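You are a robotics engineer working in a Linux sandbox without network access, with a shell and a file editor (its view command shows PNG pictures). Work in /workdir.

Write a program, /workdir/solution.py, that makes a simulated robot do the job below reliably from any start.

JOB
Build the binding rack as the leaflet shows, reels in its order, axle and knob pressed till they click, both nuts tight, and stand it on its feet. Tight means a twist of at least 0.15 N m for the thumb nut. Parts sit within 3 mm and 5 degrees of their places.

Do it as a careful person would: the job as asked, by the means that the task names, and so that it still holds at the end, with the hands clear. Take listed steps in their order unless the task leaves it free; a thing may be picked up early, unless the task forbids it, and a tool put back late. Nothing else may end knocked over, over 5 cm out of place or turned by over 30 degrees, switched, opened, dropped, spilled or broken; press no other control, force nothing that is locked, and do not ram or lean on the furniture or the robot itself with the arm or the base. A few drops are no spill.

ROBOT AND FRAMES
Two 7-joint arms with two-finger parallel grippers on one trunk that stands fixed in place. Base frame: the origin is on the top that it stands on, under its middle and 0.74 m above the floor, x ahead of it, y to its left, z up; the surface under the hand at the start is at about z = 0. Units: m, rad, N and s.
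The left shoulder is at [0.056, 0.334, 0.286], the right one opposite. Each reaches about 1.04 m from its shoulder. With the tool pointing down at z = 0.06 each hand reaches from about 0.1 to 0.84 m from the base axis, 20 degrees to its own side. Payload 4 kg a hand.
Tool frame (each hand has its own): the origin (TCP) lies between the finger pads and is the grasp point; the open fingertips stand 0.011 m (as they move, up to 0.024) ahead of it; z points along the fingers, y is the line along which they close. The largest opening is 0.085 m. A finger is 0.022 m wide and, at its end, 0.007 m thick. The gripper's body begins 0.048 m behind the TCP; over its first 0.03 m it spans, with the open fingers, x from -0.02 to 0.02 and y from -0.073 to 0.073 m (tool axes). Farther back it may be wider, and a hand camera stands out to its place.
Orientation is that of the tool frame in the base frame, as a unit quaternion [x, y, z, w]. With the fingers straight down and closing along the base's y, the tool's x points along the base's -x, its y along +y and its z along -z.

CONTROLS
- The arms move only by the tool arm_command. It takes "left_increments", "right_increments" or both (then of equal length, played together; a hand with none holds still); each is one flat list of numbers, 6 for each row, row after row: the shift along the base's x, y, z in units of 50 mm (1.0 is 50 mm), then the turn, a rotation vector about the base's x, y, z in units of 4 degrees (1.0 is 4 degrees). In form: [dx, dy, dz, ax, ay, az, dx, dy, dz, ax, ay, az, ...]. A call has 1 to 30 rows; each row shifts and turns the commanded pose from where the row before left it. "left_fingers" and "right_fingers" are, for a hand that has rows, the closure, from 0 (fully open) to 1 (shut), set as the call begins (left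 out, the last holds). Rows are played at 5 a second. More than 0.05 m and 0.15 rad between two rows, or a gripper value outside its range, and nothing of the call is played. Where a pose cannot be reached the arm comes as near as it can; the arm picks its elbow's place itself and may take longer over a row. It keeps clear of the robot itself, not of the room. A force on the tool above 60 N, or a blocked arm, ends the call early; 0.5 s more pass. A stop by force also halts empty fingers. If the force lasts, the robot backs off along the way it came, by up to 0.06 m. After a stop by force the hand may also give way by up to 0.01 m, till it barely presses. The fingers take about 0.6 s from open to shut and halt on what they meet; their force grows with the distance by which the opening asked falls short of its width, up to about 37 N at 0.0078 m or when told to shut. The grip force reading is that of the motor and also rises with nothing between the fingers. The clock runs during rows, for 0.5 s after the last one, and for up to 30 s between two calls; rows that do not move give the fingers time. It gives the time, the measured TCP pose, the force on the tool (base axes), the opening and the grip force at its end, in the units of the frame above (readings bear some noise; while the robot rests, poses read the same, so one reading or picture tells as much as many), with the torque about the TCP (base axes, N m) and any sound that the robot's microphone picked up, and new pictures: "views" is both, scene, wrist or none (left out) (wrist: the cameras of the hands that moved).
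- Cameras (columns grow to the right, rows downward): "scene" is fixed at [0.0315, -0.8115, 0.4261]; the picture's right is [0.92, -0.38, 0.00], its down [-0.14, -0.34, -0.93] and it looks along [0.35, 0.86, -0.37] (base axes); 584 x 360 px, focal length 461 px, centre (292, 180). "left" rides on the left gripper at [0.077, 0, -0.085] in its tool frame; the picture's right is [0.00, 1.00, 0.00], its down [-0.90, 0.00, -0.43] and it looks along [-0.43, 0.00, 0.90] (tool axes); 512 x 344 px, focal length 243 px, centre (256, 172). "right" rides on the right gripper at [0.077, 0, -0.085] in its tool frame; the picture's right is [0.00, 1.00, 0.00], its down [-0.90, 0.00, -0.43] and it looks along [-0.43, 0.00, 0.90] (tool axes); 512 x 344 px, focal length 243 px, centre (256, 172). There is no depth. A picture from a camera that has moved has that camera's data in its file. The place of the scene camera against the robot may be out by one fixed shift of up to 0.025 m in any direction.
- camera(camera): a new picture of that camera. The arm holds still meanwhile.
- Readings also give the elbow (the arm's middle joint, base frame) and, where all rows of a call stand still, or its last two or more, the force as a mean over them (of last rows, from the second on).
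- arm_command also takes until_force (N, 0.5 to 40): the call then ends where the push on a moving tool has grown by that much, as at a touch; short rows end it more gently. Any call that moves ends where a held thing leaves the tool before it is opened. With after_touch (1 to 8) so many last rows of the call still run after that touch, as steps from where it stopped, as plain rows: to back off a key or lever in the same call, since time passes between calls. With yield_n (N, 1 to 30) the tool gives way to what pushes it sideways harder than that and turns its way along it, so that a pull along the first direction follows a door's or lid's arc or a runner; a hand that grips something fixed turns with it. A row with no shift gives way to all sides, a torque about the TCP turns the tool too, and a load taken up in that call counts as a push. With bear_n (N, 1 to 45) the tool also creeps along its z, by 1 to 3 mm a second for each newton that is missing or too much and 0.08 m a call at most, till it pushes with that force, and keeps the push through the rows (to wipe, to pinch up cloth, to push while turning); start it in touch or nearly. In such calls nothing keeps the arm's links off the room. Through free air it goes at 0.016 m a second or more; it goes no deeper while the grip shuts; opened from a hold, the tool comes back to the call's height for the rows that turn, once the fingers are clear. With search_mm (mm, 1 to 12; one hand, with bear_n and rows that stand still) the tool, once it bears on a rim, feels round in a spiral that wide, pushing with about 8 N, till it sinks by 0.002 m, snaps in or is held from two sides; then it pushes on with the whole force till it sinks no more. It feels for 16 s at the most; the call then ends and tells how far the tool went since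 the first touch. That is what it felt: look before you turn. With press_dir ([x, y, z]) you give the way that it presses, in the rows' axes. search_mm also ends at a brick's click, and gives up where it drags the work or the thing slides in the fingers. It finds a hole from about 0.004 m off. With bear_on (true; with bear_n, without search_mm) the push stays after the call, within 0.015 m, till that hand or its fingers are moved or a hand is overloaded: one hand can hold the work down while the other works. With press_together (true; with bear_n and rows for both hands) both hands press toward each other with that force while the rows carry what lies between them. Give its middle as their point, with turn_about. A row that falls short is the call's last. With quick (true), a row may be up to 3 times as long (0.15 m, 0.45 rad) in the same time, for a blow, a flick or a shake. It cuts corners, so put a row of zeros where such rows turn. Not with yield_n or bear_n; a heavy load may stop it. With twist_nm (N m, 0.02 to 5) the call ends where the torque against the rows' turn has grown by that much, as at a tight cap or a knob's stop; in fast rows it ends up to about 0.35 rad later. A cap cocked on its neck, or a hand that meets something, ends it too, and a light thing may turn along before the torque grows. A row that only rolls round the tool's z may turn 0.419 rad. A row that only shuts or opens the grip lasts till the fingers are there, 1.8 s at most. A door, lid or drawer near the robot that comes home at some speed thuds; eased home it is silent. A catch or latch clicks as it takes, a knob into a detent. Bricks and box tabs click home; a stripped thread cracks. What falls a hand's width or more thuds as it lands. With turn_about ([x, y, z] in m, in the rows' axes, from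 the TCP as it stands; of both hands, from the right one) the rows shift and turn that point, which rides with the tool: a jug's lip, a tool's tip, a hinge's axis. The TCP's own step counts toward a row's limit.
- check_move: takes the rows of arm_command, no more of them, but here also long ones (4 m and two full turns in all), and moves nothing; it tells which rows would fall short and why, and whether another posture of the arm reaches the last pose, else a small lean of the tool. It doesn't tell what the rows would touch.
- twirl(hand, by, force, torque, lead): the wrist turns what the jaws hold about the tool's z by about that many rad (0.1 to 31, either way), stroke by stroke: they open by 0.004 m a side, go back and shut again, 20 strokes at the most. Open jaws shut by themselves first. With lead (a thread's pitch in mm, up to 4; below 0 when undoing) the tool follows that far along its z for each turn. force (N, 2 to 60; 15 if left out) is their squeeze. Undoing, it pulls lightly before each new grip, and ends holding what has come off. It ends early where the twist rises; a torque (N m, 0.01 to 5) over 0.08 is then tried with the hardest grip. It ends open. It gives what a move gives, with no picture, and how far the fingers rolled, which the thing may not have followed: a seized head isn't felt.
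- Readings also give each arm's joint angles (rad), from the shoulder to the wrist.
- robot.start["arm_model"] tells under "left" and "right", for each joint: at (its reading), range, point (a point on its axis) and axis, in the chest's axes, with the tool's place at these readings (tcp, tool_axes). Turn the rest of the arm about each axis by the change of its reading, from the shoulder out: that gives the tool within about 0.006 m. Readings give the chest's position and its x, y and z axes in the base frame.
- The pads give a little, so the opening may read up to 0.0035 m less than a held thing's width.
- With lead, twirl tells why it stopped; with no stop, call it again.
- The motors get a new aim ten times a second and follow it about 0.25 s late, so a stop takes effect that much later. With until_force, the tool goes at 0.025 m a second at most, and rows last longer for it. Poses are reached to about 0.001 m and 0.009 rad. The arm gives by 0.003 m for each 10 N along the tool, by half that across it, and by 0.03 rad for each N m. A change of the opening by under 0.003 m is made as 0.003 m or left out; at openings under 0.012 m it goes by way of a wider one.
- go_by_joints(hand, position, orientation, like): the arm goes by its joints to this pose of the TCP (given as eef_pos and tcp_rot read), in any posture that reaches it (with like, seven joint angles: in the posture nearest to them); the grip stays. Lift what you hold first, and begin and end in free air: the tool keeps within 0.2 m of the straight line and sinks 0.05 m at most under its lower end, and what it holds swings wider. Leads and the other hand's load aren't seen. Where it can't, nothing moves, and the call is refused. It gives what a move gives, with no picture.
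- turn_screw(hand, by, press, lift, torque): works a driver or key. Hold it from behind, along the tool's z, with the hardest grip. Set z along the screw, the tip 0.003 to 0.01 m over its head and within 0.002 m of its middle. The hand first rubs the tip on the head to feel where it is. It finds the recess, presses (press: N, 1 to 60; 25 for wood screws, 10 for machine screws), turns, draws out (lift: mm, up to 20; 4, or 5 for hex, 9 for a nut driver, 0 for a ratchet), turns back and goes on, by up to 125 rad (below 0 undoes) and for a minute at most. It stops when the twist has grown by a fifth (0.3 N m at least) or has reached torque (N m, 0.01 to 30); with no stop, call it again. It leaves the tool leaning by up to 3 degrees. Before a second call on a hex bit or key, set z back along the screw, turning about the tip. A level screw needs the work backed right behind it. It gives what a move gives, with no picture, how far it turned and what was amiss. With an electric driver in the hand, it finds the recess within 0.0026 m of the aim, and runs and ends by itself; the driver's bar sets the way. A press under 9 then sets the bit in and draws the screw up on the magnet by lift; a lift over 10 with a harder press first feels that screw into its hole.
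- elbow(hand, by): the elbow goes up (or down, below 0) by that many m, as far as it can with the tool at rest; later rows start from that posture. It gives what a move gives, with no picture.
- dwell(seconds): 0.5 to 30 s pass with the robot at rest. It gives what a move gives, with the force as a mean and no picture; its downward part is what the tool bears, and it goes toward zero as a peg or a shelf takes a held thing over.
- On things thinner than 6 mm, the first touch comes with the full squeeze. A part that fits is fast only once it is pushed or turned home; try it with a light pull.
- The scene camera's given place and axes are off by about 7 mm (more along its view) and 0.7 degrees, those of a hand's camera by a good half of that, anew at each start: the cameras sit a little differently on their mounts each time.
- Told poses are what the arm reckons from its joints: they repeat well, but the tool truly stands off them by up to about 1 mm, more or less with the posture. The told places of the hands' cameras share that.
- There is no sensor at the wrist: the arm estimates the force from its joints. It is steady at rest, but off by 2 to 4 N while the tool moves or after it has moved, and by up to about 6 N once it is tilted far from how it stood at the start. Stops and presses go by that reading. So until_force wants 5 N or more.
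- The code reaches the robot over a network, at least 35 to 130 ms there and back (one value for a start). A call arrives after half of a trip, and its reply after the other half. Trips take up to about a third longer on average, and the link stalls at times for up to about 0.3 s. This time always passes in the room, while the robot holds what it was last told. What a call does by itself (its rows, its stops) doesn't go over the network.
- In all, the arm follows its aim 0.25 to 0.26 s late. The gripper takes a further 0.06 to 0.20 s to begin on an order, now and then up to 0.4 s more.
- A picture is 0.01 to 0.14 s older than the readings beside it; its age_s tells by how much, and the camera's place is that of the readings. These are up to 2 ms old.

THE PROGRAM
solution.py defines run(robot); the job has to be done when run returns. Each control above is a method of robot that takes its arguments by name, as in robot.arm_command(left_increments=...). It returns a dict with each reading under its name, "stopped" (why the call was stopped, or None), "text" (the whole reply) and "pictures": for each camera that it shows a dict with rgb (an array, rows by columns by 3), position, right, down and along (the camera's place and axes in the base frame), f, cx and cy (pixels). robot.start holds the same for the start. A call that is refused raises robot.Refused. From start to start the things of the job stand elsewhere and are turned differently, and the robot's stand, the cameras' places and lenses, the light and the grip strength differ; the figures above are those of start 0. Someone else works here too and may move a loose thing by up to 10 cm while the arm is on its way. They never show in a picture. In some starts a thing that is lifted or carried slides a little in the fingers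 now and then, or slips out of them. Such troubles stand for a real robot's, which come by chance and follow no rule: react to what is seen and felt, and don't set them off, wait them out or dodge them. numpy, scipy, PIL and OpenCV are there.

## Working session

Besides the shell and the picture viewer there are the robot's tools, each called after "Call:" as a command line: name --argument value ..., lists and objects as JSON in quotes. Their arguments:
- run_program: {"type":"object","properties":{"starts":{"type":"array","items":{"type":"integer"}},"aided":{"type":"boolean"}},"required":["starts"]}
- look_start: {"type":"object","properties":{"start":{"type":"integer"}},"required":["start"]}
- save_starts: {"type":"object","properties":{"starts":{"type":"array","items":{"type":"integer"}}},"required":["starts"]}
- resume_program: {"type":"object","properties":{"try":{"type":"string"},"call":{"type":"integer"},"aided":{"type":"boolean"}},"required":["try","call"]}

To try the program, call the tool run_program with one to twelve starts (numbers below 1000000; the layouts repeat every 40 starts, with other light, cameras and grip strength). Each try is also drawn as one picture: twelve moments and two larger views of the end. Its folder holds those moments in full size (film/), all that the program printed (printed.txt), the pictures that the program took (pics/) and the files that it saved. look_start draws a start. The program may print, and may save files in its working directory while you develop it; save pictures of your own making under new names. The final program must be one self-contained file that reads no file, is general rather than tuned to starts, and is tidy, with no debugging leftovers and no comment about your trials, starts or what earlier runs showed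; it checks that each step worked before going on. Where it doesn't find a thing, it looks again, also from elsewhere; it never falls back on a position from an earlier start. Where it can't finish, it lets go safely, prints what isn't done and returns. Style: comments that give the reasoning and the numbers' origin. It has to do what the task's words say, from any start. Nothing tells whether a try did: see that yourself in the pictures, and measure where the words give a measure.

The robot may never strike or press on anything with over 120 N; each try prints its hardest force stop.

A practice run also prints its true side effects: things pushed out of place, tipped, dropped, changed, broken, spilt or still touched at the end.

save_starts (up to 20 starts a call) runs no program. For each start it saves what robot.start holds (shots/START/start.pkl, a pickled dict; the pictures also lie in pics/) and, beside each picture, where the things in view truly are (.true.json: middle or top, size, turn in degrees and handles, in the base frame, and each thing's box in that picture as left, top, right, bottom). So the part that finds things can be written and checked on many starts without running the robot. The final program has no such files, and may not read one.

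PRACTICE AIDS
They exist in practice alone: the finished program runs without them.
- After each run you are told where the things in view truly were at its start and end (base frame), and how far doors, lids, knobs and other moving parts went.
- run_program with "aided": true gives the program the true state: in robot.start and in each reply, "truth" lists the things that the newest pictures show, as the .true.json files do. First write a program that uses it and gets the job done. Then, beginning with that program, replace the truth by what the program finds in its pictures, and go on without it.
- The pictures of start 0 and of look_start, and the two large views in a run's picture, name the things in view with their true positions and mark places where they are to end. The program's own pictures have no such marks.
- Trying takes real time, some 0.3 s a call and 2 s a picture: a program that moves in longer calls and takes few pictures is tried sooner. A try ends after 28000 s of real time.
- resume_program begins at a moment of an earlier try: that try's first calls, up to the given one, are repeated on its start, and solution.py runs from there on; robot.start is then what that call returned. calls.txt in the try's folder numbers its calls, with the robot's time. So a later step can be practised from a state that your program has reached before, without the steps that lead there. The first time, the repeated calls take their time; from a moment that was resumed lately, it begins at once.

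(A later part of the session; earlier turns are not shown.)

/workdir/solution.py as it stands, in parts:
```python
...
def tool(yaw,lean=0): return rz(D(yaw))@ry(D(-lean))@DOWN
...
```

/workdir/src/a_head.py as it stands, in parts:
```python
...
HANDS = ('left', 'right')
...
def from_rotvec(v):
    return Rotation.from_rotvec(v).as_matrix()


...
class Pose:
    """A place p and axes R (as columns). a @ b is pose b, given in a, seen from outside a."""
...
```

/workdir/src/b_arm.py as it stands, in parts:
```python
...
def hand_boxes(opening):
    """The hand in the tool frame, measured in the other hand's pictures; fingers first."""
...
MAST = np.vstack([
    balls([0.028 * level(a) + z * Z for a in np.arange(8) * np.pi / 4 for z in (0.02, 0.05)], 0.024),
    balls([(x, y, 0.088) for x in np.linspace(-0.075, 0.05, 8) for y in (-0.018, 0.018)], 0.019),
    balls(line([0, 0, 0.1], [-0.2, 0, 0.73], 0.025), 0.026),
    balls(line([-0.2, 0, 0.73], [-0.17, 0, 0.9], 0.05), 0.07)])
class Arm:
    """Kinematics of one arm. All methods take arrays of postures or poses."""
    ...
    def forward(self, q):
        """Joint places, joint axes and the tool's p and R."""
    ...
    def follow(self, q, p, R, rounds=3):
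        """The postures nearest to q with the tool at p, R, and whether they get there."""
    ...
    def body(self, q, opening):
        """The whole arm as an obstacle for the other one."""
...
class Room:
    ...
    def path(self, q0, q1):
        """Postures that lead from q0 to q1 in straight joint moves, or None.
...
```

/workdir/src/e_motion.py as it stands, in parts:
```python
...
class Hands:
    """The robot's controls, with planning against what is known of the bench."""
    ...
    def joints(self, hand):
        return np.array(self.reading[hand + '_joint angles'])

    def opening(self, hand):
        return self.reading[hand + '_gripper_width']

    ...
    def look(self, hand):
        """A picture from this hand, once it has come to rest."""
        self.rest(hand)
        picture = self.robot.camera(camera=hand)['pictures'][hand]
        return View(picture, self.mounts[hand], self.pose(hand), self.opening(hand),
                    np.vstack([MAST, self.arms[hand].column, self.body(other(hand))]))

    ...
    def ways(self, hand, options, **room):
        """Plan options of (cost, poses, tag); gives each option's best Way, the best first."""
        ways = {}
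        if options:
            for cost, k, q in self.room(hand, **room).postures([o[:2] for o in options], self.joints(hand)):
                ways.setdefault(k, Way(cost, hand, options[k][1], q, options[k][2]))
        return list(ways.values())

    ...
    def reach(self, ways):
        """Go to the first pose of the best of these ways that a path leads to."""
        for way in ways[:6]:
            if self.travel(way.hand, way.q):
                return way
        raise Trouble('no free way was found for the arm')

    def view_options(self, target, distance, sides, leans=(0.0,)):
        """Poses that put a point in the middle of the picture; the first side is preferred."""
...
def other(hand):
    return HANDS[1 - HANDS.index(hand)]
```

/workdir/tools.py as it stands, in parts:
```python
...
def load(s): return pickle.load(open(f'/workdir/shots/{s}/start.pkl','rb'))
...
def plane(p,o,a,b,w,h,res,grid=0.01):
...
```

```bash
cd /workdir; cat > src/d_view.py <<'E'
# ------------------------------------------------------------------------------- pictures
class View:
    """One picture, with the camera's true pose and what hides parts of it.

    mount is this camera's error on its mount (shift and turn in its own axes). It is shared
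    between the camera's views, so calibrating it corrects them all.
    """

    def __init__(self, picture, mount, tool, opening, robot_parts):
        self.rgb = picture['rgb']
        self.smooth = cv2.GaussianBlur(self.rgb.astype(np.float32), (0, 0), 0.7)
        axes = np.array([picture['right'], picture['down'], picture['along']]).T
        self.told = Pose(picture['position'], Rotation.from_matrix(axes).as_matrix())
        self.f, self.centre = picture['f'], np.array([picture['cx'], picture['cy']]) - 0.5
        self.mount, self.tool, self.opening, self.robot_parts = mount, tool, opening, robot_parts

    @property
    def camera(self):
        return self.told @ Pose(self.mount[:3], from_rotvec(self.mount[3:]))

    def project(self, points):
        local = self.camera.local(points)
        return self.centre + self.f * local[..., :2] / np.maximum(local[..., 2:], 1e-3)

    def at_height(self, pixels, z):
        """Where the rays through these pixels meet a level plane."""
        camera, pixels = self.camera, np.asarray(pixels, float)
        rays = np.concatenate([(pixels - self.centre) / self.f, np.ones_like(pixels[..., :1])], -1) @ camera.R.T
        return camera.p + rays * (z - camera.p[2]) / np.minimum(rays[..., 2:], -1e-3)

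    def sample(self, points, image=None):
        """Colours at a two-dimensional array of points."""
        return read(self.smooth if image is None else image, self.project(points))

    def sees(self, points, blockers=None, border=3):
        """Which points are in the picture and not behind the fingers, the robot or blockers."""
        shape, points = np.shape(points)[:-1], np.reshape(points, (-1, 3))
        pixels, eye = self.project(points), self.camera.p
        seen = ((pixels > border) & (pixels < np.array(self.rgb.shape[1::-1]) - 1 - border)).all(1)
        inside = np.flatnonzero(seen)
        start = self.tool.local(eye)
        span = self.tool.local(points[inside]) - start
        span[np.abs(span) < 1e-9] = 1e-9
        for pose, half in hand_boxes(self.opening)[:5]:
            a, b = (pose.p - half - 0.0015 - start) / span, (pose.p + half + 0.0015 - start) / span
            enter, leave = np.minimum(a, b).max(1), np.maximum(a, b).min(1)
            seen[inside[(enter < leave) & (enter < 1) & (leave > 0)]] = False
        spheres = self.robot_parts if blockers is None else np.vstack([self.robot_parts, blockers])
        rays, to_spheres = (points[inside] - eye).astype(np.float32), (spheres[:, :3] - eye).astype(np.float32)
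        lengths = np.linalg.norm(rays, axis=1, keepdims=True)
        along = rays / lengths @ to_spheres.T
        limit = np.sqrt(np.maximum((to_spheres ** 2).sum(1) - spheres[:, 3] ** 2, 0)).astype(np.float32)
        seen[inside[((along > limit) & (along < lengths)).any(1)]] = False
        return seen.reshape(shape)


def read(image, pixels):
    pixels = np.clip(pixels, -1e4, 1e4).astype(np.float32)
    return cv2.remap(image, pixels[..., 0], pixels[..., 1], cv2.INTER_LINEAR, borderMode=cv2.BORDER_REPLICATE)


def plane_grid(xs, ys, z=0.0):
    """Points of a level grid: x along the rows' index, y along the columns'."""
    return np.stack([*np.meshgrid(xs, ys, indexing='ij'), np.full((len(xs), len(ys)), z)], -1)


def hsv(colours):
    """Hue in degrees (red lies at 0, from -60 up), saturation and brightness."""
    colours = np.asarray(colours, np.float32)
    h, s, v = cv2.cvtColor(colours.reshape(-1, 1, 3), cv2.COLOR_RGB2HSV).reshape(-1, 3).T
    return (a.reshape(colours.shape[:-1]) for a in (np.where(h > 315, h - 360, h), s, v))


def find_corner(views):
    """x of the wall ahead and y of the wall on the left (None where not seen).

    Both run along the base's axes, and show as lines where grey bench meets brown panelling.
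    """
    cell = 0.005
    xs, ys = np.arange(-0.1, 0.9, cell), np.arange(-0.7, 0.95, cell)
    grid, votes = plane_grid(xs, ys), [np.zeros(len(xs)), np.zeros(len(ys))]
    for view in views:
        hue, saturation, bright = hsv(view.sample(grid))
        seen = view.sees(grid)
        bench = seen & (saturation < 0.35) & (bright > 30)
        wall = seen & (saturation > 0.55) & (hue > 5) & (hue < 42)
        for axis in (0, 1):
            edge = np.all([np.roll(bench, k, axis) for k in (1, 3, 6)]
                          + [np.roll(wall, -k, axis) for k in (1, 3, 6, 15)], axis=0)
            votes[axis] += edge.sum(1 - axis)
    corner = []
    for values, count, least in zip((xs, ys), votes, (0.6, 0.36)):
        count = np.convolve(count * (values > least) * (values < values[-16]), [1, 1, 1], 'same')
        corner.append(values[count.argmax()] if count.max() > 20 else None)
    return corner


E
cat > exp/dev.py <<'E'


# ---- development harness
import pickle as _pk, time as _tm
np.set_printoptions(precision=4, suppress=True, linewidth=170)
_LOG=open('dev.txt','w'); _VIEWS=open('views.pkl','wb'); _N=[0]; _T0=_tm.time()
def dbg(*a): print(*a,file=_LOG,flush=True)
_call=Hands.call
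def _call2(self,control,**k):
    _N[0]+=1
    try: st=_call(self,control,**k)
    except Exception as e: dbg(_N[0],'REFUSED',control,e); raise
    h=k.get('hand') or ('left' if 'left_increments' in k else 'right'); o=self.reading
    ex=[l[:150] for l in o['text'].split('\n') if not l.startswith(('left_','right_','chest','t:','left joints','right joints'))]
    n=len(k.get(h+'_increments',[]))//6
    if n==1 and len(k)==1 and not ex: return st
    dbg(' ',_N[0],'t%.0f'%o['t'],control[:5],h[0],n or '',{a:(round(b,2) if isinstance(b,float) else b) for a,b in k.items() if a not in('hand','position','orientation','like') and 'incr' not in a} or '',o[h+'_eef_pos'],'F',o[h+'_ft_force'],'w',o[h+'_gripper_width'],('dq %.2f'%np.abs(np.array(k['like'])-self.joints(h)).max()) if 'like' in k else '',ex or '')
    return st
Hands.call=_call2
_vinit=View.__init__
def _vinit2(self,picture,mount,tool,opening,parts):
    _vinit(self,picture,mount,tool,opening,parts)
    import sys; f=sys._getframe(1); st=[]
    while f and len(st)<5: st.append(f.f_code.co_name); f=f.f_back
    hand=sys._getframe(1).f_locals.get('hand'); H=sys._getframe(1).f_locals.get('self')
    things=[(t.kind,t.name,t.pose.p,t.pose.R,t.lost) for t in getattr(H,'things',[])]
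    self.n=_N[0]
    _pk.dump(dict(n=_N[0],hand=hand,stack=st,picture=picture,mount=mount.copy(),p=tool.p,R=tool.R,opening=opening,parts=parts,things=things,truth=getattr(H.robot,'_truth',None)),_VIEWS); _VIEWS.flush()
View.__init__=_vinit2
class _Robot:
    def __init__(s,r): s._r=r; s._truth=r.start.get('truth')
    def __getattr__(s,a): return getattr(s._r,a)
    def camera(s,**k):
        _N[0]+=1; o=s._r.camera(**k); s._truth=o.get('truth'); return o
    def check_move(s,**k):
        _N[0]+=1; return s._r.check_move(**k)
_run=run
def run(robot):
    _pk.dump({k:v for k,v in robot.start.items() if k!='pictures'},open('start.pkl','wb'))
    try: _run(_Robot(robot))
    finally: dbg('real %.0f s, cpu %.0f s'%(_tm.time()-_T0,_tm.process_time()))
E
cat > exp/e6.py <<'E'
SURVEY = [('right', (0.42, 0.10), -90, 10), ('right', (0.18, -0.15), 0, 0), ('right', (0.30, -0.45), 90, 0),
          ('right', (0.48, -0.25), -135, 0),
          ('left', (0.33, 0.0), 90, 0), ('left', (0.13, 0.22), 0, 0), ('left', (0.48, 0.36), -90, 0), ('left', (0.2, 0.5), -45, 0)]
def run(robot):
    H=Hands(robot)
    views=[View(robot.start['pictures'][h],H.mounts[h],H.pose(h),H.opening(h),np.vstack([MAST,H.arms[h].column,H.body(other(h))])) for h in HANDS]
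    dbg(H.corner,find_corner(views))
    def upd():
        c=find_corner(views); H.corner=np.array([a if a is not None else b for a,b in zip(c,H.corner)]); dbg('corner',c)
    upd()
    for hand,t,side,lean in SURVEY:
        t=np.array([t[0],min(t[1],H.corner[1]-0.12),0])
        o=[]
        for d in (0.52,0.58): o+=[(c+(d-0.52)*8,p,g) for c,p,g in H.view_options(t,d,np.radians(side+np.array([0,20,-20,40,-40,60,-60])),np.radians([lean,lean+15]))]
        t0=_tm.time(); w=H.ways(hand,o); dbg(hand,t,len(w),'%.2f'%(_tm.time()-t0),[(round(a.cost,2),a.q) for a in w[:1]])
        try: H.reach(w)
        except Trouble as e: print(e); continue
        views.append(H.look(hand)); upd()
    print(H.corner)
E
cat src/a_head.py src/b_arm.py src/d_view.py src/e_motion.py exp/e6.py exp/dev.py > solution.py
cat > mock.py <<'E'
"""Kinematic stand-in for the robot, for dry runs of the planner."""
import sys, numpy as np, pickle, os
sys.path.insert(0,'/workdir')
from tools import load
from scipy.spatial.transform import Rotation
class Mock:
    class Refused(Exception): pass
    def __init__(s,S,n):
        s.S=S; s.start=load(n); s.arms={h:S.Arm(s.start,h) for h in S.HANDS}; s.o=dict(s.start); s.o['text']=''
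        s.q={h:np.array(s.start[h+'_joint angles']) for h in S.HANDS}
    def rd(s):
        s.o=dict(s.o)
        for h in s.q:
            _,_,p,R=s.arms[h].forward(s.q[h]); s.o[h+'_eef_pos']=list(p.round(4)); s.o[h+'_tcp_rot']=Rotation.from_matrix(R).as_quat(); s.o[h+'_joint angles']=s.q[h]
        return s.o
    def go_by_joints(s,hand,position,orientation,like):
        s.o['t']+=0.8+np.abs(s.q[hand]-like).max()/0.35; s.q[hand]=np.array(like); return s.rd()
    def arm_command(s,**k):
        for h in s.q:
            if h+'_fingers' in k: s.o[h+'_gripper_width']=0.085*(1-k[h+'_fingers'])
            _,_,p,R=s.arms[h].forward(s.q[h])
            for r in np.reshape(k.get(h+'_increments',[]),(-1,6)):
                p=p+r[:3]*0.05; R=Rotation.from_rotvec(r[3:]*np.radians(4)).as_matrix()@R; s.o['t']+=0.2
                s.q[h]=s.arms[h].follow(s.q[h][None],p[None],R[None])[0][0]
        return s.rd()
    def camera(s,camera): return {'pictures':s.start['pictures']}
E
mkdir -p tmp/m; cd tmp/m; python3 -c "
import sys; sys.path.insert(0,'/workdir')
import solution as S, mock
S.find_corner=lambda v:[0.69,0.39]
S.run(mock.Mock(S,10))
"; cut -c1-200 dev.txt | grep -v corner
```

```text
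real 0 s, cpu 1 sTraceback (most recent call last):
  File "<string>", line 5, in <module>
    S.run(mock.Mock(S,10))
    ~~~~~^^^^^^^^^^^^^^^^^
  File "/workdir/solution.py", line 820, in run
    try: _run(_Robot(robot))
         ~~~~^^^^^^^^^^^^^^^
  File "/workdir/solution.py", line 767, in run
    views=[View(robot.start['pictures'][h],H.mounts[h],H.pose(h),H.opening(h),np.vstack([MAST,H.arms[h].column,H.body(other(h))])) for h in HANDS]
           ~~~~^^^^^^^^^^^^^^^^^^^^^^^^^^^^^^^^^^^^^^^^^^^^^^^^^^^^^^^^^^^^^^^^^^^^^^^^^^^^^^^^^^^^^^^^^^^^^^^^^^^^^^^^^^^^^^^^^^^
  File "/workdir/solution.py", line 808, in _vinit2
    _pk.dump(dict(n=_N[0],hand=hand,stack=st,picture=picture,mount=mount.copy(),p=tool.p,R=tool.R,opening=opening,parts=parts,things=things,truth=getattr(H.robot,'_truth',None)),_VIEWS); _VIEWS.flush()
                                                                                                                                                          ^^^^^^^
AttributeError: 'NoneType' object has no attribute 'robot'
```

```bash
cd /workdir && ls -la . src exp runs tmp | head -150 && wc -l src/* exp/*.py *.py
```

```text
.:
total 84
drwxr-xr-x  9 agent agent  4096 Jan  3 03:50 .
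drwxr-xr-x 22 root  root   4096 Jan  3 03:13 ..
drwxr-xr-x  2 agent agent  4096 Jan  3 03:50 exp
-rw-r--r--  1 agent agent  1370 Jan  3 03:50 mock.py
drwxr-xr-x  2 agent agent  4096 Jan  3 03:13 pics
drwxr-xr-x  8 agent agent  4096 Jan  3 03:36 runs
drwxr-xr-x 30 agent agent  4096 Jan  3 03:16 shots
-rw-r--r--  1 agent agent 39366 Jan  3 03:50 solution.py
drwxr-xr-x  2 agent agent  4096 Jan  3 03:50 src
drwxr-xr-x  3 agent agent  4096 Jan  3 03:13 start0
drwxr-xr-x  3 agent agent  4096 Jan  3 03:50 tmp
-rw-r--r--  1 agent agent  1792 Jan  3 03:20 tools.py

exp:
total 48
drwxr-xr-x 2 agent agent 4096 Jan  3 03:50 .
drwxr-xr-x 9 agent agent 4096 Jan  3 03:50 ..
-rw-r--r-- 1 agent agent 2725 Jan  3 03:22 base.py
-rw-r--r-- 1 agent agent 2936 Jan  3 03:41 cal.py
-rw-r--r-- 1 agent agent 2273 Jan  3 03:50 dev.py
-rw-r--r-- 1 agent agent  455 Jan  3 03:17 e1.py
-rw-r--r-- 1 agent agent 1307 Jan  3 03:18 e2.py
-rw-r--r-- 1 agent agent 2304 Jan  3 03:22 e3.py
-rw-r--r-- 1 agent agent 1322 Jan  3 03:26 e4.py
-rw-r--r-- 1 agent agent 1115 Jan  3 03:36 e5.py
-rw-r--r-- 1 agent agent 1178 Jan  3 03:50 e6.py
-rw-r--r-- 1 agent agent 2852 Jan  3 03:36 kin.py

runs:
total 32
drwxr-xr-x 8 agent agent 4096 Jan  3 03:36 .
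drwxr-xr-x 9 agent agent 4096 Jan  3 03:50 ..
drwxr-xr-x 3 agent agent 4096 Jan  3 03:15 002_start1
drwxr-xr-x 4 agent agent 4096 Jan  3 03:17 004_start0
drwxr-xr-x 4 agent agent 4096 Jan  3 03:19 005_start0
drwxr-xr-x 4 agent agent 4096 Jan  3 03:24 006_start0
drwxr-xr-x 4 agent agent 4096 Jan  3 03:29 007_start0
drwxr-xr-x 4 agent agent 4096 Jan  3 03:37 008_start0

src:
total 56
drwxr-xr-x 2 agent agent  4096 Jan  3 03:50 .
drwxr-xr-x 9 agent agent  4096 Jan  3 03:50 ..
-rw-r--r-- 1 agent agent  5589 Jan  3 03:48 a_head.py
-rw-r--r-- 1 agent agent 16902 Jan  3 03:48 b_arm.py
-rw-r--r-- 1 agent agent  4973 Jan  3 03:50 d_view.py
-rw-r--r-- 1 agent agent  8451 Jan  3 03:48 e_motion.py

tmp:
total 12988
drwxr-xr-x 3 agent agent    4096 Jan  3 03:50 .
drwxr-xr-x 9 agent agent    4096 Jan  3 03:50 ..
-rw-r--r-- 1 agent agent  927722 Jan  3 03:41 a.png
-rw-r--r-- 1 agent agent 4450135 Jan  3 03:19 b.png
drwxr-xr-x 2 agent agent    4096 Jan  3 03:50 m
-rw-r--r-- 1 agent agent 3981333 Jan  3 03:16 sc0.png
-rw-r--r-- 1 agent agent 3918624 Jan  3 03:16 sc12.png
  159 src/a_head.py
  324 src/b_arm.py
   97 src/d_view.py
  181 src/e_motion.py
   51 exp/base.py
   42 exp/cal.py
   41 exp/dev.py
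   12 exp/e1.py
   32 exp/e2.py
   40 exp/e3.py
   18 exp/e4.py
   15 exp/e5.py
   19 exp/e6.py
   47 exp/kin.py
   26 mock.py
  821 solution.py
   34 tools.py
 1959 total
```

```bash
cd /workdir && cat src/a_head.py src/b_arm.py
```

```text
"""Build the binding rack that the leaflet shows, and stand it on its feet.

The rack is built lying on its fixed cheek, with the axle and both rods upright, so that
every part goes on from above. The hands' cameras find the parts; each part is measured
again before it is taken and, in the fingers, before it is put on. Spacers, reels and
sleeves are carried all the way down to their seats by a hand that leans clear of the
shaft. The controller does not know the room, so postures and paths are planned here.

Units are m, rad and N, in the robot's base frame, unless a name or comment says degrees.
"""
import itertools

import cv2
import numpy as np
from scipy.optimize import least_squares
from scipy.spatial.transform import Rotation

# ------------------------------------------------------------------ the kit, as measured
# A cheek is a T: a foot bar with a round-ended stem. Its own frame has the origin under
# the axle hole, x along the bar, y up the stem and z through the board.
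BOARD = 0.014
BAR_HALF, BAR_TOP, FOOT = 0.072, -0.056, -0.092
STEM_HALF, STEM_TOP = 0.022, 0.026
RODS = np.array([[-0.052, -0.074, 0.0], [0.052, -0.074, 0.0]])
ROD_R, AXLE_R = 0.003, 0.005
TIP_Z = 0.215                    # where the rods and the seated axle end
AXLE_LENGTH, AXLE_STUB, COLLAR_R, COLLAR_H = 0.213, 0.012, 0.009, 0.003
# Outer radius, height and bore radius of the turned parts.
TURNED = {'reel': (0.028, 0.030, 0.006), 'spacer': (0.0115, 0.010, 0.006),
          'sleeve': (0.009, 0.087, 0.0038), 'nut': (0.013, 0.013, 0.003),
          'knob': (0.013, 0.020, 0.0), 'axle': (AXLE_R, AXLE_LENGTH, 0.0)}
# The holder is a board with a socket for the axle and four pegs for the sleeves, along x.
HOLDER_HALF, HOLDER_H, PEG_TOP = (0.1275, 0.030), 0.016, 0.040
SOCKET_X, PEG_XS = -0.100, (-0.047, 0.003, 0.053, 0.103)
# The leaflet is an A3 sheet on a stand; the bench stands in a corner of the room.
LEAFLET_W, LEAFLET_H, LEAFLET_SLOPE = 0.420, 0.297, np.radians(60)
BENCH_DEPTH, BENCH_WIDTH = 0.80, 1.20
# Hue (degrees) of each reel against the grey bench.
REEL_HUES = {'red': 0, 'yellow': 43, 'teal': 175, 'purple': 270}

HANDS = ('left', 'right')
X, Y, Z = np.eye(3)


class Trouble(Exception):
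    """A step did not work out; the message says what was seen or felt."""


# ------------------------------------------------------------------------------ geometry
def unit(v):
    v = np.asarray(v, float)
    return v / np.maximum(np.linalg.norm(v, axis=-1, keepdims=True), 1e-12)


def turn(axis, angle):
    """Rotation matrices about one axis, for one angle or an array of them."""
    angle = np.asarray(angle, float)[..., None, None]
    x, y, z = axis
    k = np.array([[0, -z, y], [z, 0, -x], [-y, x, 0]], float)
    return np.eye(3) + np.sin(angle) * k + (1 - np.cos(angle)) * (k @ k)


def from_rotvec(v):
    return Rotation.from_rotvec(v).as_matrix()


def to_rotvec(R):
    return Rotation.from_matrix(R).as_rotvec()


def swing(a, b):
    """The smallest rotation that takes direction a to direction b."""
    axis = np.cross(unit(a), unit(b))
    return from_rotvec(unit(axis) * np.arctan2(np.linalg.norm(axis), unit(a) @ unit(b)))


def wrap(angle):
    return (angle + np.pi) % (2 * np.pi) - np.pi


def heading(v):
    return float(np.arctan2(v[1], v[0]))


def level(angle):
    """The level unit vector with this heading."""
    return np.array([np.cos(angle), np.sin(angle), 0.0])


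def flat(v):
    return np.array([v[0], v[1], 0.0])


class Pose:
    """A place p and axes R (as columns). a @ b is pose b, given in a, seen from outside a."""

    def __init__(self, p=(0, 0, 0), R=None):
        self.p = np.array(p, float)
        self.R = np.eye(3) if R is None else np.array(R, float)

    def __matmul__(self, other):
        return Pose(self.at(other.p), self.R @ other.R)

    def inverse(self):
        return Pose(-self.R.T @ self.p, self.R.T)

    def at(self, local):
        return np.asarray(local, float) @ self.R.T + self.p

    def local(self, point):
        return (np.asarray(point, float) - self.p) @ self.R

    def moved(self, shift):
        return Pose(self.p + shift, self.R)

    def raised(self, dz):
        return self.moved(dz * Z)

    def toward(self, other, share):
        return Pose(self.p + share * (other.p - self.p),
                    from_rotvec(share * to_rotvec(other.R @ self.R.T)) @ self.R)

    def distance(self, other):
        """Shift and turn between two poses."""
        return np.linalg.norm(other.p - self.p), np.linalg.norm(to_rotvec(other.R @ self.R.T))

    @property
    def yaw(self):
        return heading(self.R[:, 0])


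def lying(point, yaw=0.0):
    return Pose(point, turn(Z, yaw))


def tool_axes(side, lean=0.0):
    """Fingers down, camera on the given heading, the hand leaning over to the camera's side."""
    return turn(Z, side) @ turn(Y, lean) @ np.diag([1.0, -1.0, -1.0])


def line(a, b, spacing):
    a, b = np.asarray(a, float), np.asarray(b, float)
    return np.linspace(a, b, max(2, int(np.ceil(np.linalg.norm(b - a) / spacing)) + 1))


def balls(points, radius):
    """Obstacles are sets of spheres: rows of x, y, z and radius."""
    points = np.asarray(points, float).reshape(-1, 3)
    return np.column_stack([points, np.broadcast_to(radius, len(points))])


def slab_balls(x0, x1, y0, y1, height):
    """Spheres that fill a board lying on z = 0; they bulge out of it by about 2 mm."""
    r = height / 2
    xs = line([x0 + r], [x1 - r], 1.6 * r)[:, 0]
    ys = line([y0 + r], [y1 - r], 1.6 * r)[:, 0]
    return balls([(x, y, r) for x in xs for y in ys], r + 0.002)


# ------------------------------------------------------------------- the robot's own body
FULL_OPENING = 0.085
FINGER_HALF = 0.011
CAMERA_AT = np.array([0.077, 0.0, -0.085])
CAMERA_ALONG = unit([-0.43, 0.0, 0.90])


def finger_reach(opening):
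    """How far the fingertips stand ahead of the TCP.

    Each finger swings on a 57 mm link; this gives the stated 11 mm open and 24 mm shut.
    """
    return -0.032 + np.sqrt(0.0568 ** 2 - (opening / 2 - 0.0054) ** 2)


def box(x0, x1, y0, y1, z0, z1, pose=None):
    """A box as its middle's pose and half sizes."""
    low, high = np.minimum([x0, y0, z0], [x1, y1, z1]), np.maximum([x0, y0, z0], [x1, y1, z1])
    return (pose or Pose()) @ Pose((low + high) / 2), (high - low) / 2


def box_corners(pose, half):
    return pose.at(np.array(list(itertools.product((-1, 1), repeat=3))) * half)


def hand_boxes(opening):
    """The hand in the tool frame, measured in the other hand's pictures; fingers first."""
    tip, gap = finger_reach(opening), opening / 2
    wide = 0.064 + 0.13 * opening
    fingers = [box(-FINGER_HALF, FINGER_HALF, s * gap, s * (gap + 0.014), tip - 0.038, tip)
               for s in (-1, 1)]
    knuckles = [box(-0.019, 0.019, s * (gap + 0.002), s * (gap + 0.033), tip - 0.062, tip - 0.038)
                for s in (-1, 1)]
    return fingers + knuckles + [
        box(-0.020, 0.020, -wide, wide, -0.098, tip - 0.062),     # palm and linkage
        box(-0.038, 0.038, -0.038, 0.038, -0.170, -0.098),        # motor housing
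        box(-0.053, -0.027, -0.018, 0.018, -0.116, -0.079),       # box opposite the camera
        box(0.035, 0.092, -0.022, 0.022, -0.122, -0.080),         # camera and its strut
        box(0.092, 0.100, -0.022, 0.022, -0.110, -0.090),
        box(0.030, 0.082, -0.047, 0.047, -0.165, -0.133)]         # wrist module


# The camera mast between the arms: its foot, the bracket on it and the pole leaning back.
MAST = np.vstack([
    balls([0.028 * level(a) + z * Z for a in np.arange(8) * np.pi / 4 for z in (0.02, 0.05)], 0.024),
    balls([(x, y, 0.088) for x in np.linspace(-0.075, 0.05, 8) for y in (-0.018, 0.018)], 0.019),
    balls(line([0, 0, 0.1], [-0.2, 0, 0.73], 0.025), 0.026),
    balls(line([-0.2, 0, 0.73], [-0.17, 0, 0.9], 0.05), 0.07)])


class Arm:
    """Kinematics of one arm. All methods take arrays of postures or poses."""

    # Spheres along the links, as (from joint, to joint, share of the way, radius).
    LINKS = np.array([(1, 3, s, 0.052) for s in np.linspace(0.3, 0.85, 6)] + [(1, 3, 1, 0.062)]
                     + [(3, 5, s, 0.048) for s in np.linspace(0.15, 0.85, 6)] + [(3, 5, 1, 0.054)]
                     + [(5, 6, s, 0.043) for s in np.linspace(0.25, 0.85, 4)])
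    # The controller swings the elbow by itself as a rolling joint passes about 2.5 rad.
    # Short of that, and of the other joints' ends, it moves the joints as little as it can.
    LOW = np.array([-2.75, -2.1, -2.5, 0.2, -2.5, -1.97, -2.5])
    HIGH = np.array([2.75, 2.1, 2.5, 2.47, 2.5, 1.97, 2.5])

    def __init__(self, start, hand):
        model = start['arm_model'][hand]
        chest = Pose(start['chest position'], np.array(start['chest axes']).T)
        self.points = chest.at(model['point'])
        self.axes = unit(np.array(model['axis']) @ chest.R.T)
        self.tool = Pose(chest.at(model['tcp']),
                         Rotation.from_matrix(chest.R @ np.array(model['tool_axes']).T).as_matrix())
        # Restate the model for the upright arm, where all readings are zero.
        self.points, self.axes, p, R = self.forward(-np.array(model['at']))
        self.tool = Pose(p, R)
        self.signs = np.sign([self.axes[i, 1 if i % 2 else 2] for i in range(7)])
        self.shoulder = np.append(self.points[0, :2], self.points[1, 2])
        self.upper, self.fore, self.hand = np.diff(np.append(self.points[[1, 3, 5], 2], p[2]))
        self.column = np.vstack([balls(line(flat(self.shoulder), self.shoulder, 0.025), 0.051),
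                                 balls(self.shoulder, 0.068)])

    def forward(self, q):
        """Joint places, joint axes and the tool's p and R."""
        q = np.asarray(q, float)
        R = np.broadcast_to(np.eye(3), q.shape[:-1] + (3, 3))
        shift = np.zeros(q.shape[:-1] + (3,))
        points, axes = [], []
        for i in range(7):
            points.append(R @ self.points[i] + shift)
            axes.append(R @ self.axes[i])
            R = R @ turn(self.axes[i], q[..., i])
            shift = points[-1] - R @ self.points[i]
        return np.stack(points, -2), np.stack(axes, -2), R @ self.tool.p + shift, R @ self.tool.R

    def follow(self, q, p, R, rounds=3):
        """The postures nearest to q with the tool at p, R, and whether they get there."""
        for step in range(rounds + 1):
            points, axes, p_now, R_now = self.forward(q)
            error = np.hstack([p - p_now, to_rotvec(R @ R_now.transpose(0, 2, 1))])
            if step == rounds:
                return q, np.abs(error).max(1) < 0.001
            J = np.concatenate([np.cross(axes, p_now[:, None] - points), axes], axis=2)
            change = J @ np.linalg.solve(J.transpose(0, 2, 1) @ J + 1e-5 * np.eye(6), error[..., None])
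            q = q + np.clip(change[..., 0], -0.4, 0.4)

    def inverse(self, p, R, swivel, wrist):
        """Postures with the elbow swung by swivel from its top, for a wrist bend of sign wrist.

        The closed form for a ball shoulder and wrist is off by the links' 12 mm side
        steps, which follow() then takes out.
        """
        def roll_bend_roll(M, sign):
            return np.stack([np.arctan2(sign * M[:, 1, 2], sign * M[:, 0, 2]),
                             sign * np.arccos(np.clip(M[:, 2, 2], -1, 1)),
                             np.arctan2(sign * M[:, 2, 1], -sign * M[:, 2, 0])], 1)

        reach = p - R[:, :, 2] * self.hand - self.shoulder
        along = unit(reach)
        span = np.clip(np.linalg.norm(reach, axis=1), 0.15, self.upper + self.fore - 1e-4)
        bend = np.arccos((span ** 2 - self.upper ** 2 - self.fore ** 2) / (2 * self.upper * self.fore))
        ahead = (self.upper ** 2 - self.fore ** 2 + span ** 2) / (2 * span)
        up = unit(Z - along * along[:, 2:])
        out = np.cos(swivel)[:, None] * up + np.sin(swivel)[:, None] * np.cross(up, along)
        link = unit(along * ahead[:, None] + out * np.sqrt(self.upper ** 2 - ahead ** 2)[:, None])
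        hinge = unit(np.cross(link, along)) * self.signs[3]
        upper = np.stack([np.cross(hinge, link), hinge, link], 2)
        a, b = roll_bend_roll(upper, 1), roll_bend_roll(upper, -1)
        shoulder = np.where(((a ** 2).sum(1) <= (b ** 2).sum(1))[:, None], a, b)
        fore = upper @ turn(Y, bend * self.signs[3])
        rest = roll_bend_roll(fore.transpose(0, 2, 1) @ R @ self.tool.R.T, wrist)
        q = np.column_stack([shoulder, bend * self.signs[3], rest]) * self.signs
        return self.follow(q, p, R, rounds=4)

    def within(self, q):
        return ((q > self.LOW) & (q < self.HIGH)).all(-1)

    @staticmethod
    def strain(q):
        """A cost for nearness to the joints' ends, a straight elbow and a straight wrist."""
        q = np.abs(q)
        return ((np.maximum(q[..., [0, 2, 4, 6]] - 1.9, 0) ** 2).sum(-1) * 2
                + np.maximum(q[..., 3] - 2.3, 0) * 3 + np.maximum(0.6 - q[..., 3], 0) * 3
                + np.maximum(q[..., 5] - 1.8, 0) * 3 + np.maximum(0.45 - q[..., 5], 0) * 4)

    def link_balls(self, joints):
        """Middles of the LINKS spheres, from the joint places."""
        a, b = (joints[..., self.LINKS[:, k].astype(int), :] for k in (0, 1))
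        return a + (b - a) * self.LINKS[:, 2:3]

    def body(self, q, opening):
        """The whole arm as an obstacle for the other one."""
        joints, _, p, R = self.forward(q)
        wide = 0.03 + opening / 4
        hand = [((0, 0, -0.12), 0.055), ((0.07, 0, -0.10), 0.04), ((0.05, 0.025, -0.15), 0.04),
                ((0.05, -0.025, -0.15), 0.04), ((0, wide, -0.06), 0.04), ((0, -wide, -0.06), 0.04),
                ((0, opening / 2, 0), 0.03), ((0, -opening / 2, 0), 0.03)]
        return np.vstack([self.column, balls(self.link_balls(joints), self.LINKS[:, 3]),
                          balls(Pose(p, R).at([c for c, _ in hand]), [r for _, r in hand])])


class Room:
    """What one arm has to keep clear of, and with what in its hand.

    Clearances are what is left beyond a margin: 3 mm for the hand, whose place is known
    to about 1 mm, 15 mm for the links, and 12 mm more toward the robot itself, where the
    controller would step in.
    """
    FAR = 0.06

    def __init__(self, arm, things, robot_parts, corner, floor, opening, load=()):
        self.arm, self.corner, self.floor = arm, corner, floor
        self.boxes = hand_boxes(opening) + list(load)
        self.on_floor = [True] * 2 + [False] * (len(self.boxes) - 2 - len(load)) + [True] * len(load)
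        margin = np.array([0, 0, 0, 0.012])
        self.cloud = np.vstack([things, robot_parts + margin])
        self.hand_cloud = np.vstack([self.cloud, arm.column + margin]).astype(np.float32)

    def hand_clearance(self, p, R):
        clear = np.full(len(p), self.FAR)
        centres, radii = self.hand_cloud[:, :3], self.hand_cloud[:, 3]
        for (pose, half), may_touch in zip(self.boxes, self.on_floor):
            middle, axes = p + R @ pose.p, R @ pose.R
            spread = np.abs(axes) @ half
            above = middle[:, 2] - spread[:, 2] - self.floor
            # Fingertips and loads go down to the bench, so nearness to it is no fault.
            above = np.where(above > -0.002, self.FAR, above) if may_touch and not self.floor \
                else above - 0.008
            clear = np.minimum(clear, np.minimum(
                above, (self.corner - middle[:, :2] - spread[:, :2]).min(1) - 0.015))
            middle = middle.astype(np.float32)
            apart = (middle ** 2).sum(1)[:, None] + (centres ** 2).sum(1) - 2 * middle @ centres.T
            i, j = np.nonzero(apart < (np.linalg.norm(half) + radii + self.FAR / 2) ** 2)
            beyond = np.abs(np.einsum('nij,ni->nj', axes[i], centres[j] - middle[i])) - half
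            gap = np.linalg.norm(np.maximum(beyond, 0), axis=1) + np.minimum(beyond.max(1), 0)
            np.minimum.at(clear, i, gap - radii[j] - 0.003)
        return clear

    def link_clearance(self, joints):
        middles = self.arm.link_balls(joints)
        radii = self.arm.LINKS[:, 3] + 0.015
        walls = np.minimum((self.corner - middles[..., :2]).min(-1), middles[..., 2] - self.floor)
        # The upper arm's root cannot shun a wall that stands close by the shoulder.
        root = np.where(np.arange(len(radii)) < 3, 0.015, 0)
        clear = (walls - radii + root).min(-1)
        cloud = self.cloud[self.cloud[:, 2] + self.cloud[:, 3] > middles[..., 2].min() - 0.12]
        centres = cloud[:, :3].astype(np.float32)
        for k, radius in enumerate(radii):
            middle = middles[:, k].astype(np.float32)
            apart = (middle ** 2).sum(1)[:, None] + (centres ** 2).sum(1) - 2 * middle @ centres.T
            clear = np.minimum(clear, (np.sqrt(np.maximum(apart, 0)) - cloud[:, 3]).min(1) - radius)
        return np.minimum(clear, self.FAR)

    def clearance(self, q):
        joints, _, p, R = self.arm.forward(q)
        return np.minimum(self.hand_clearance(p, R), self.link_clearance(joints))

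    def postures(self, options, q_now):
        """Rank ways to run through a few tool poses in straight lines.

        options is a list of (cost, poses), all with equally many poses. Gives a list of
        (cost, option's index, posture at the first pose), the best first.
        """
        p, R = sample_lines([poses for _, poses in options])
        count, steps = p.shape[:2]
        clear = self.hand_clearance(p.reshape(-1, 3), R.reshape(-1, 3, 3)).reshape(count, steps).min(1)
        tries = np.array(list(itertools.product(
            np.flatnonzero(clear > 0), np.radians([0, -12, 12, -25, 25, -45, 45]), (1, -1))))
        if not len(tries):
            return []
        index, swivel = tries[:, 0].astype(int), tries[:, 1]
        q, good = self.arm.inverse(p[index, 0], R[index, 0], swivel, tries[:, 2])
        first, strain, links = q.copy(), np.zeros(len(q)), np.full(len(q), self.FAR)
        alive = np.flatnonzero(good & self.arm.within(q))
        for step in range(steps):
            if not len(alive):
                return []
            new, good = self.arm.follow(q[alive], p[index[alive], step], R[index[alive], step], 2)
            good &= self.arm.within(new) & (np.abs(new - q[alive]).max(1) < 0.45)
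            q[alive] = new
            strain[alive] = np.maximum(strain[alive], self.arm.strain(new))
            if step % 2 == 0 or step == steps - 1:
                links[alive] = np.minimum(links[alive], self.link_clearance(self.arm.forward(new)[0]))
            alive = alive[good & (links[alive] > 0)]
        cost = (np.array([c for c, _ in options])[index] + strain + 0.4 * np.abs(swivel)
                + 80 * np.maximum(0.015 - clear[index], 0) + 30 * np.maximum(0.035 - links, 0)
                + 0.15 * np.abs(first - q_now).max(1) + 0.03 * np.abs(first - q_now).sum(1))
        return [(cost[k], index[k], first[k]) for k in alive[np.argsort(cost[alive])]]

    def path(self, q0, q1):
        """Postures that lead from q0 to q1 in straight joint moves, or None.

        The way keeps 15 mm beyond the margins, less only as near an end as is needed there.
        """
        ends = np.array([q0, q1])
        end_clear, end_p = self.clearance(ends), self.arm.forward(ends)[2]

        def free(a, b):
            q = np.linspace(a, b, 3 + int(np.abs(b - a).max() / 0.04))
            _, _, p, R = self.arm.forward(q)
            if (R[:, 2, 2] > -0.25).any():
                return False
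            ramp = end_clear - 0.002 + 0.1 * np.linalg.norm(p[:, None] - end_p, axis=2)
            need = np.minimum(ramp.min(1), 0.015)
            return all((self.clearance(q[part]) >= need[part]).all()
                       for part in (slice(2, None, 5), slice(None)) if len(q[part]))

        if free(q0, q1):
            return [q1]
        # Detours run through postures above the two ends and above places between them.
        rng = np.random.default_rng(0)
        share = np.r_[np.repeat([0.0, 1.0], 24), rng.uniform(0.1, 0.9, 72)][:, None]
        q = q0 + share * (q1 - q0)
        _, _, p, R = self.arm.forward(q)
        shift = rng.normal(0, 0.06, p.shape) * rng.uniform(0, 1.5, (len(p), 1))
        shift[:, 2] = rng.uniform(0.04, np.maximum(0.5 - p[:, 2], 0.1))
        upright = np.cross(R[:, :, 2], -Z) * rng.uniform(0, 1, (len(p), 1)) ** 2
        for part in np.linspace(0.2, 1, 5):
            q, good = self.arm.follow(q, p + part * shift, from_rotvec(part * upright) @ R)
        q = q[good & (np.abs(q) < self.arm.HIGH + 0.05).all(1)]
        q = q[self.clearance(q) > min(0.015, end_clear.max())] if len(q) else q
        nodes = np.vstack([ends, q])
        length = np.linalg.norm(nodes[:, None] - nodes, axis=2) + 0.4
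        length[0, 1] = length[1, 0] = np.inf
        checked = set()
        for _ in range(400):
            route = shortest_route(length)
            if route is None:
                break
            for a, b in zip(route, route[1:]):
                if (a, b) not in checked and not free(nodes[a], nodes[b]):
                    length[a, b] = length[b, a] = np.inf
                    break
                checked.add((a, b))
            else:
                return list(nodes[route[1:]])
        return None


def shortest_route(length):
    """The shortest chain of nodes from 0 to 1 in a matrix of lengths, or None."""
    best, before = length[0].copy(), np.zeros(len(length), int)
    for _ in range(4):
        through = best[:, None] + length
        better = through.min(0) < best
        before[better], best[better] = through.argmin(0)[better], through.min(0)[better]
    if not np.isfinite(best[1]):
        return None
    route = [1]
    while route[0] != 0:
        route.insert(0, before[route[0]])
    return route


def sample_lines(chains):
    """p and R at most 15 mm and 0.12 rad apart along each chain of poses."""
    p = np.array([[pose.p for pose in chain] for chain in chains])
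    R = np.array([[pose.R for pose in chain] for chain in chains])
    all_p, all_R = [p[:, 0]], [R[:, 0]]
    for k in range(p.shape[1] - 1):
        shift, spin = p[:, k + 1] - p[:, k], to_rotvec(R[:, k + 1] @ R[:, k].transpose(0, 2, 1))
        steps = max(np.linalg.norm(shift, axis=1).max() / 0.015, np.linalg.norm(spin, axis=1).max() / 0.12)
        for share in np.linspace(0, 1, int(steps) + 2)[1:]:
            all_p.append(p[:, k] + share * shift)
            all_R.append(from_rotvec(share * spin) @ R[:, k])
    return np.stack(all_p, 1), np.stack(all_R, 1)
```

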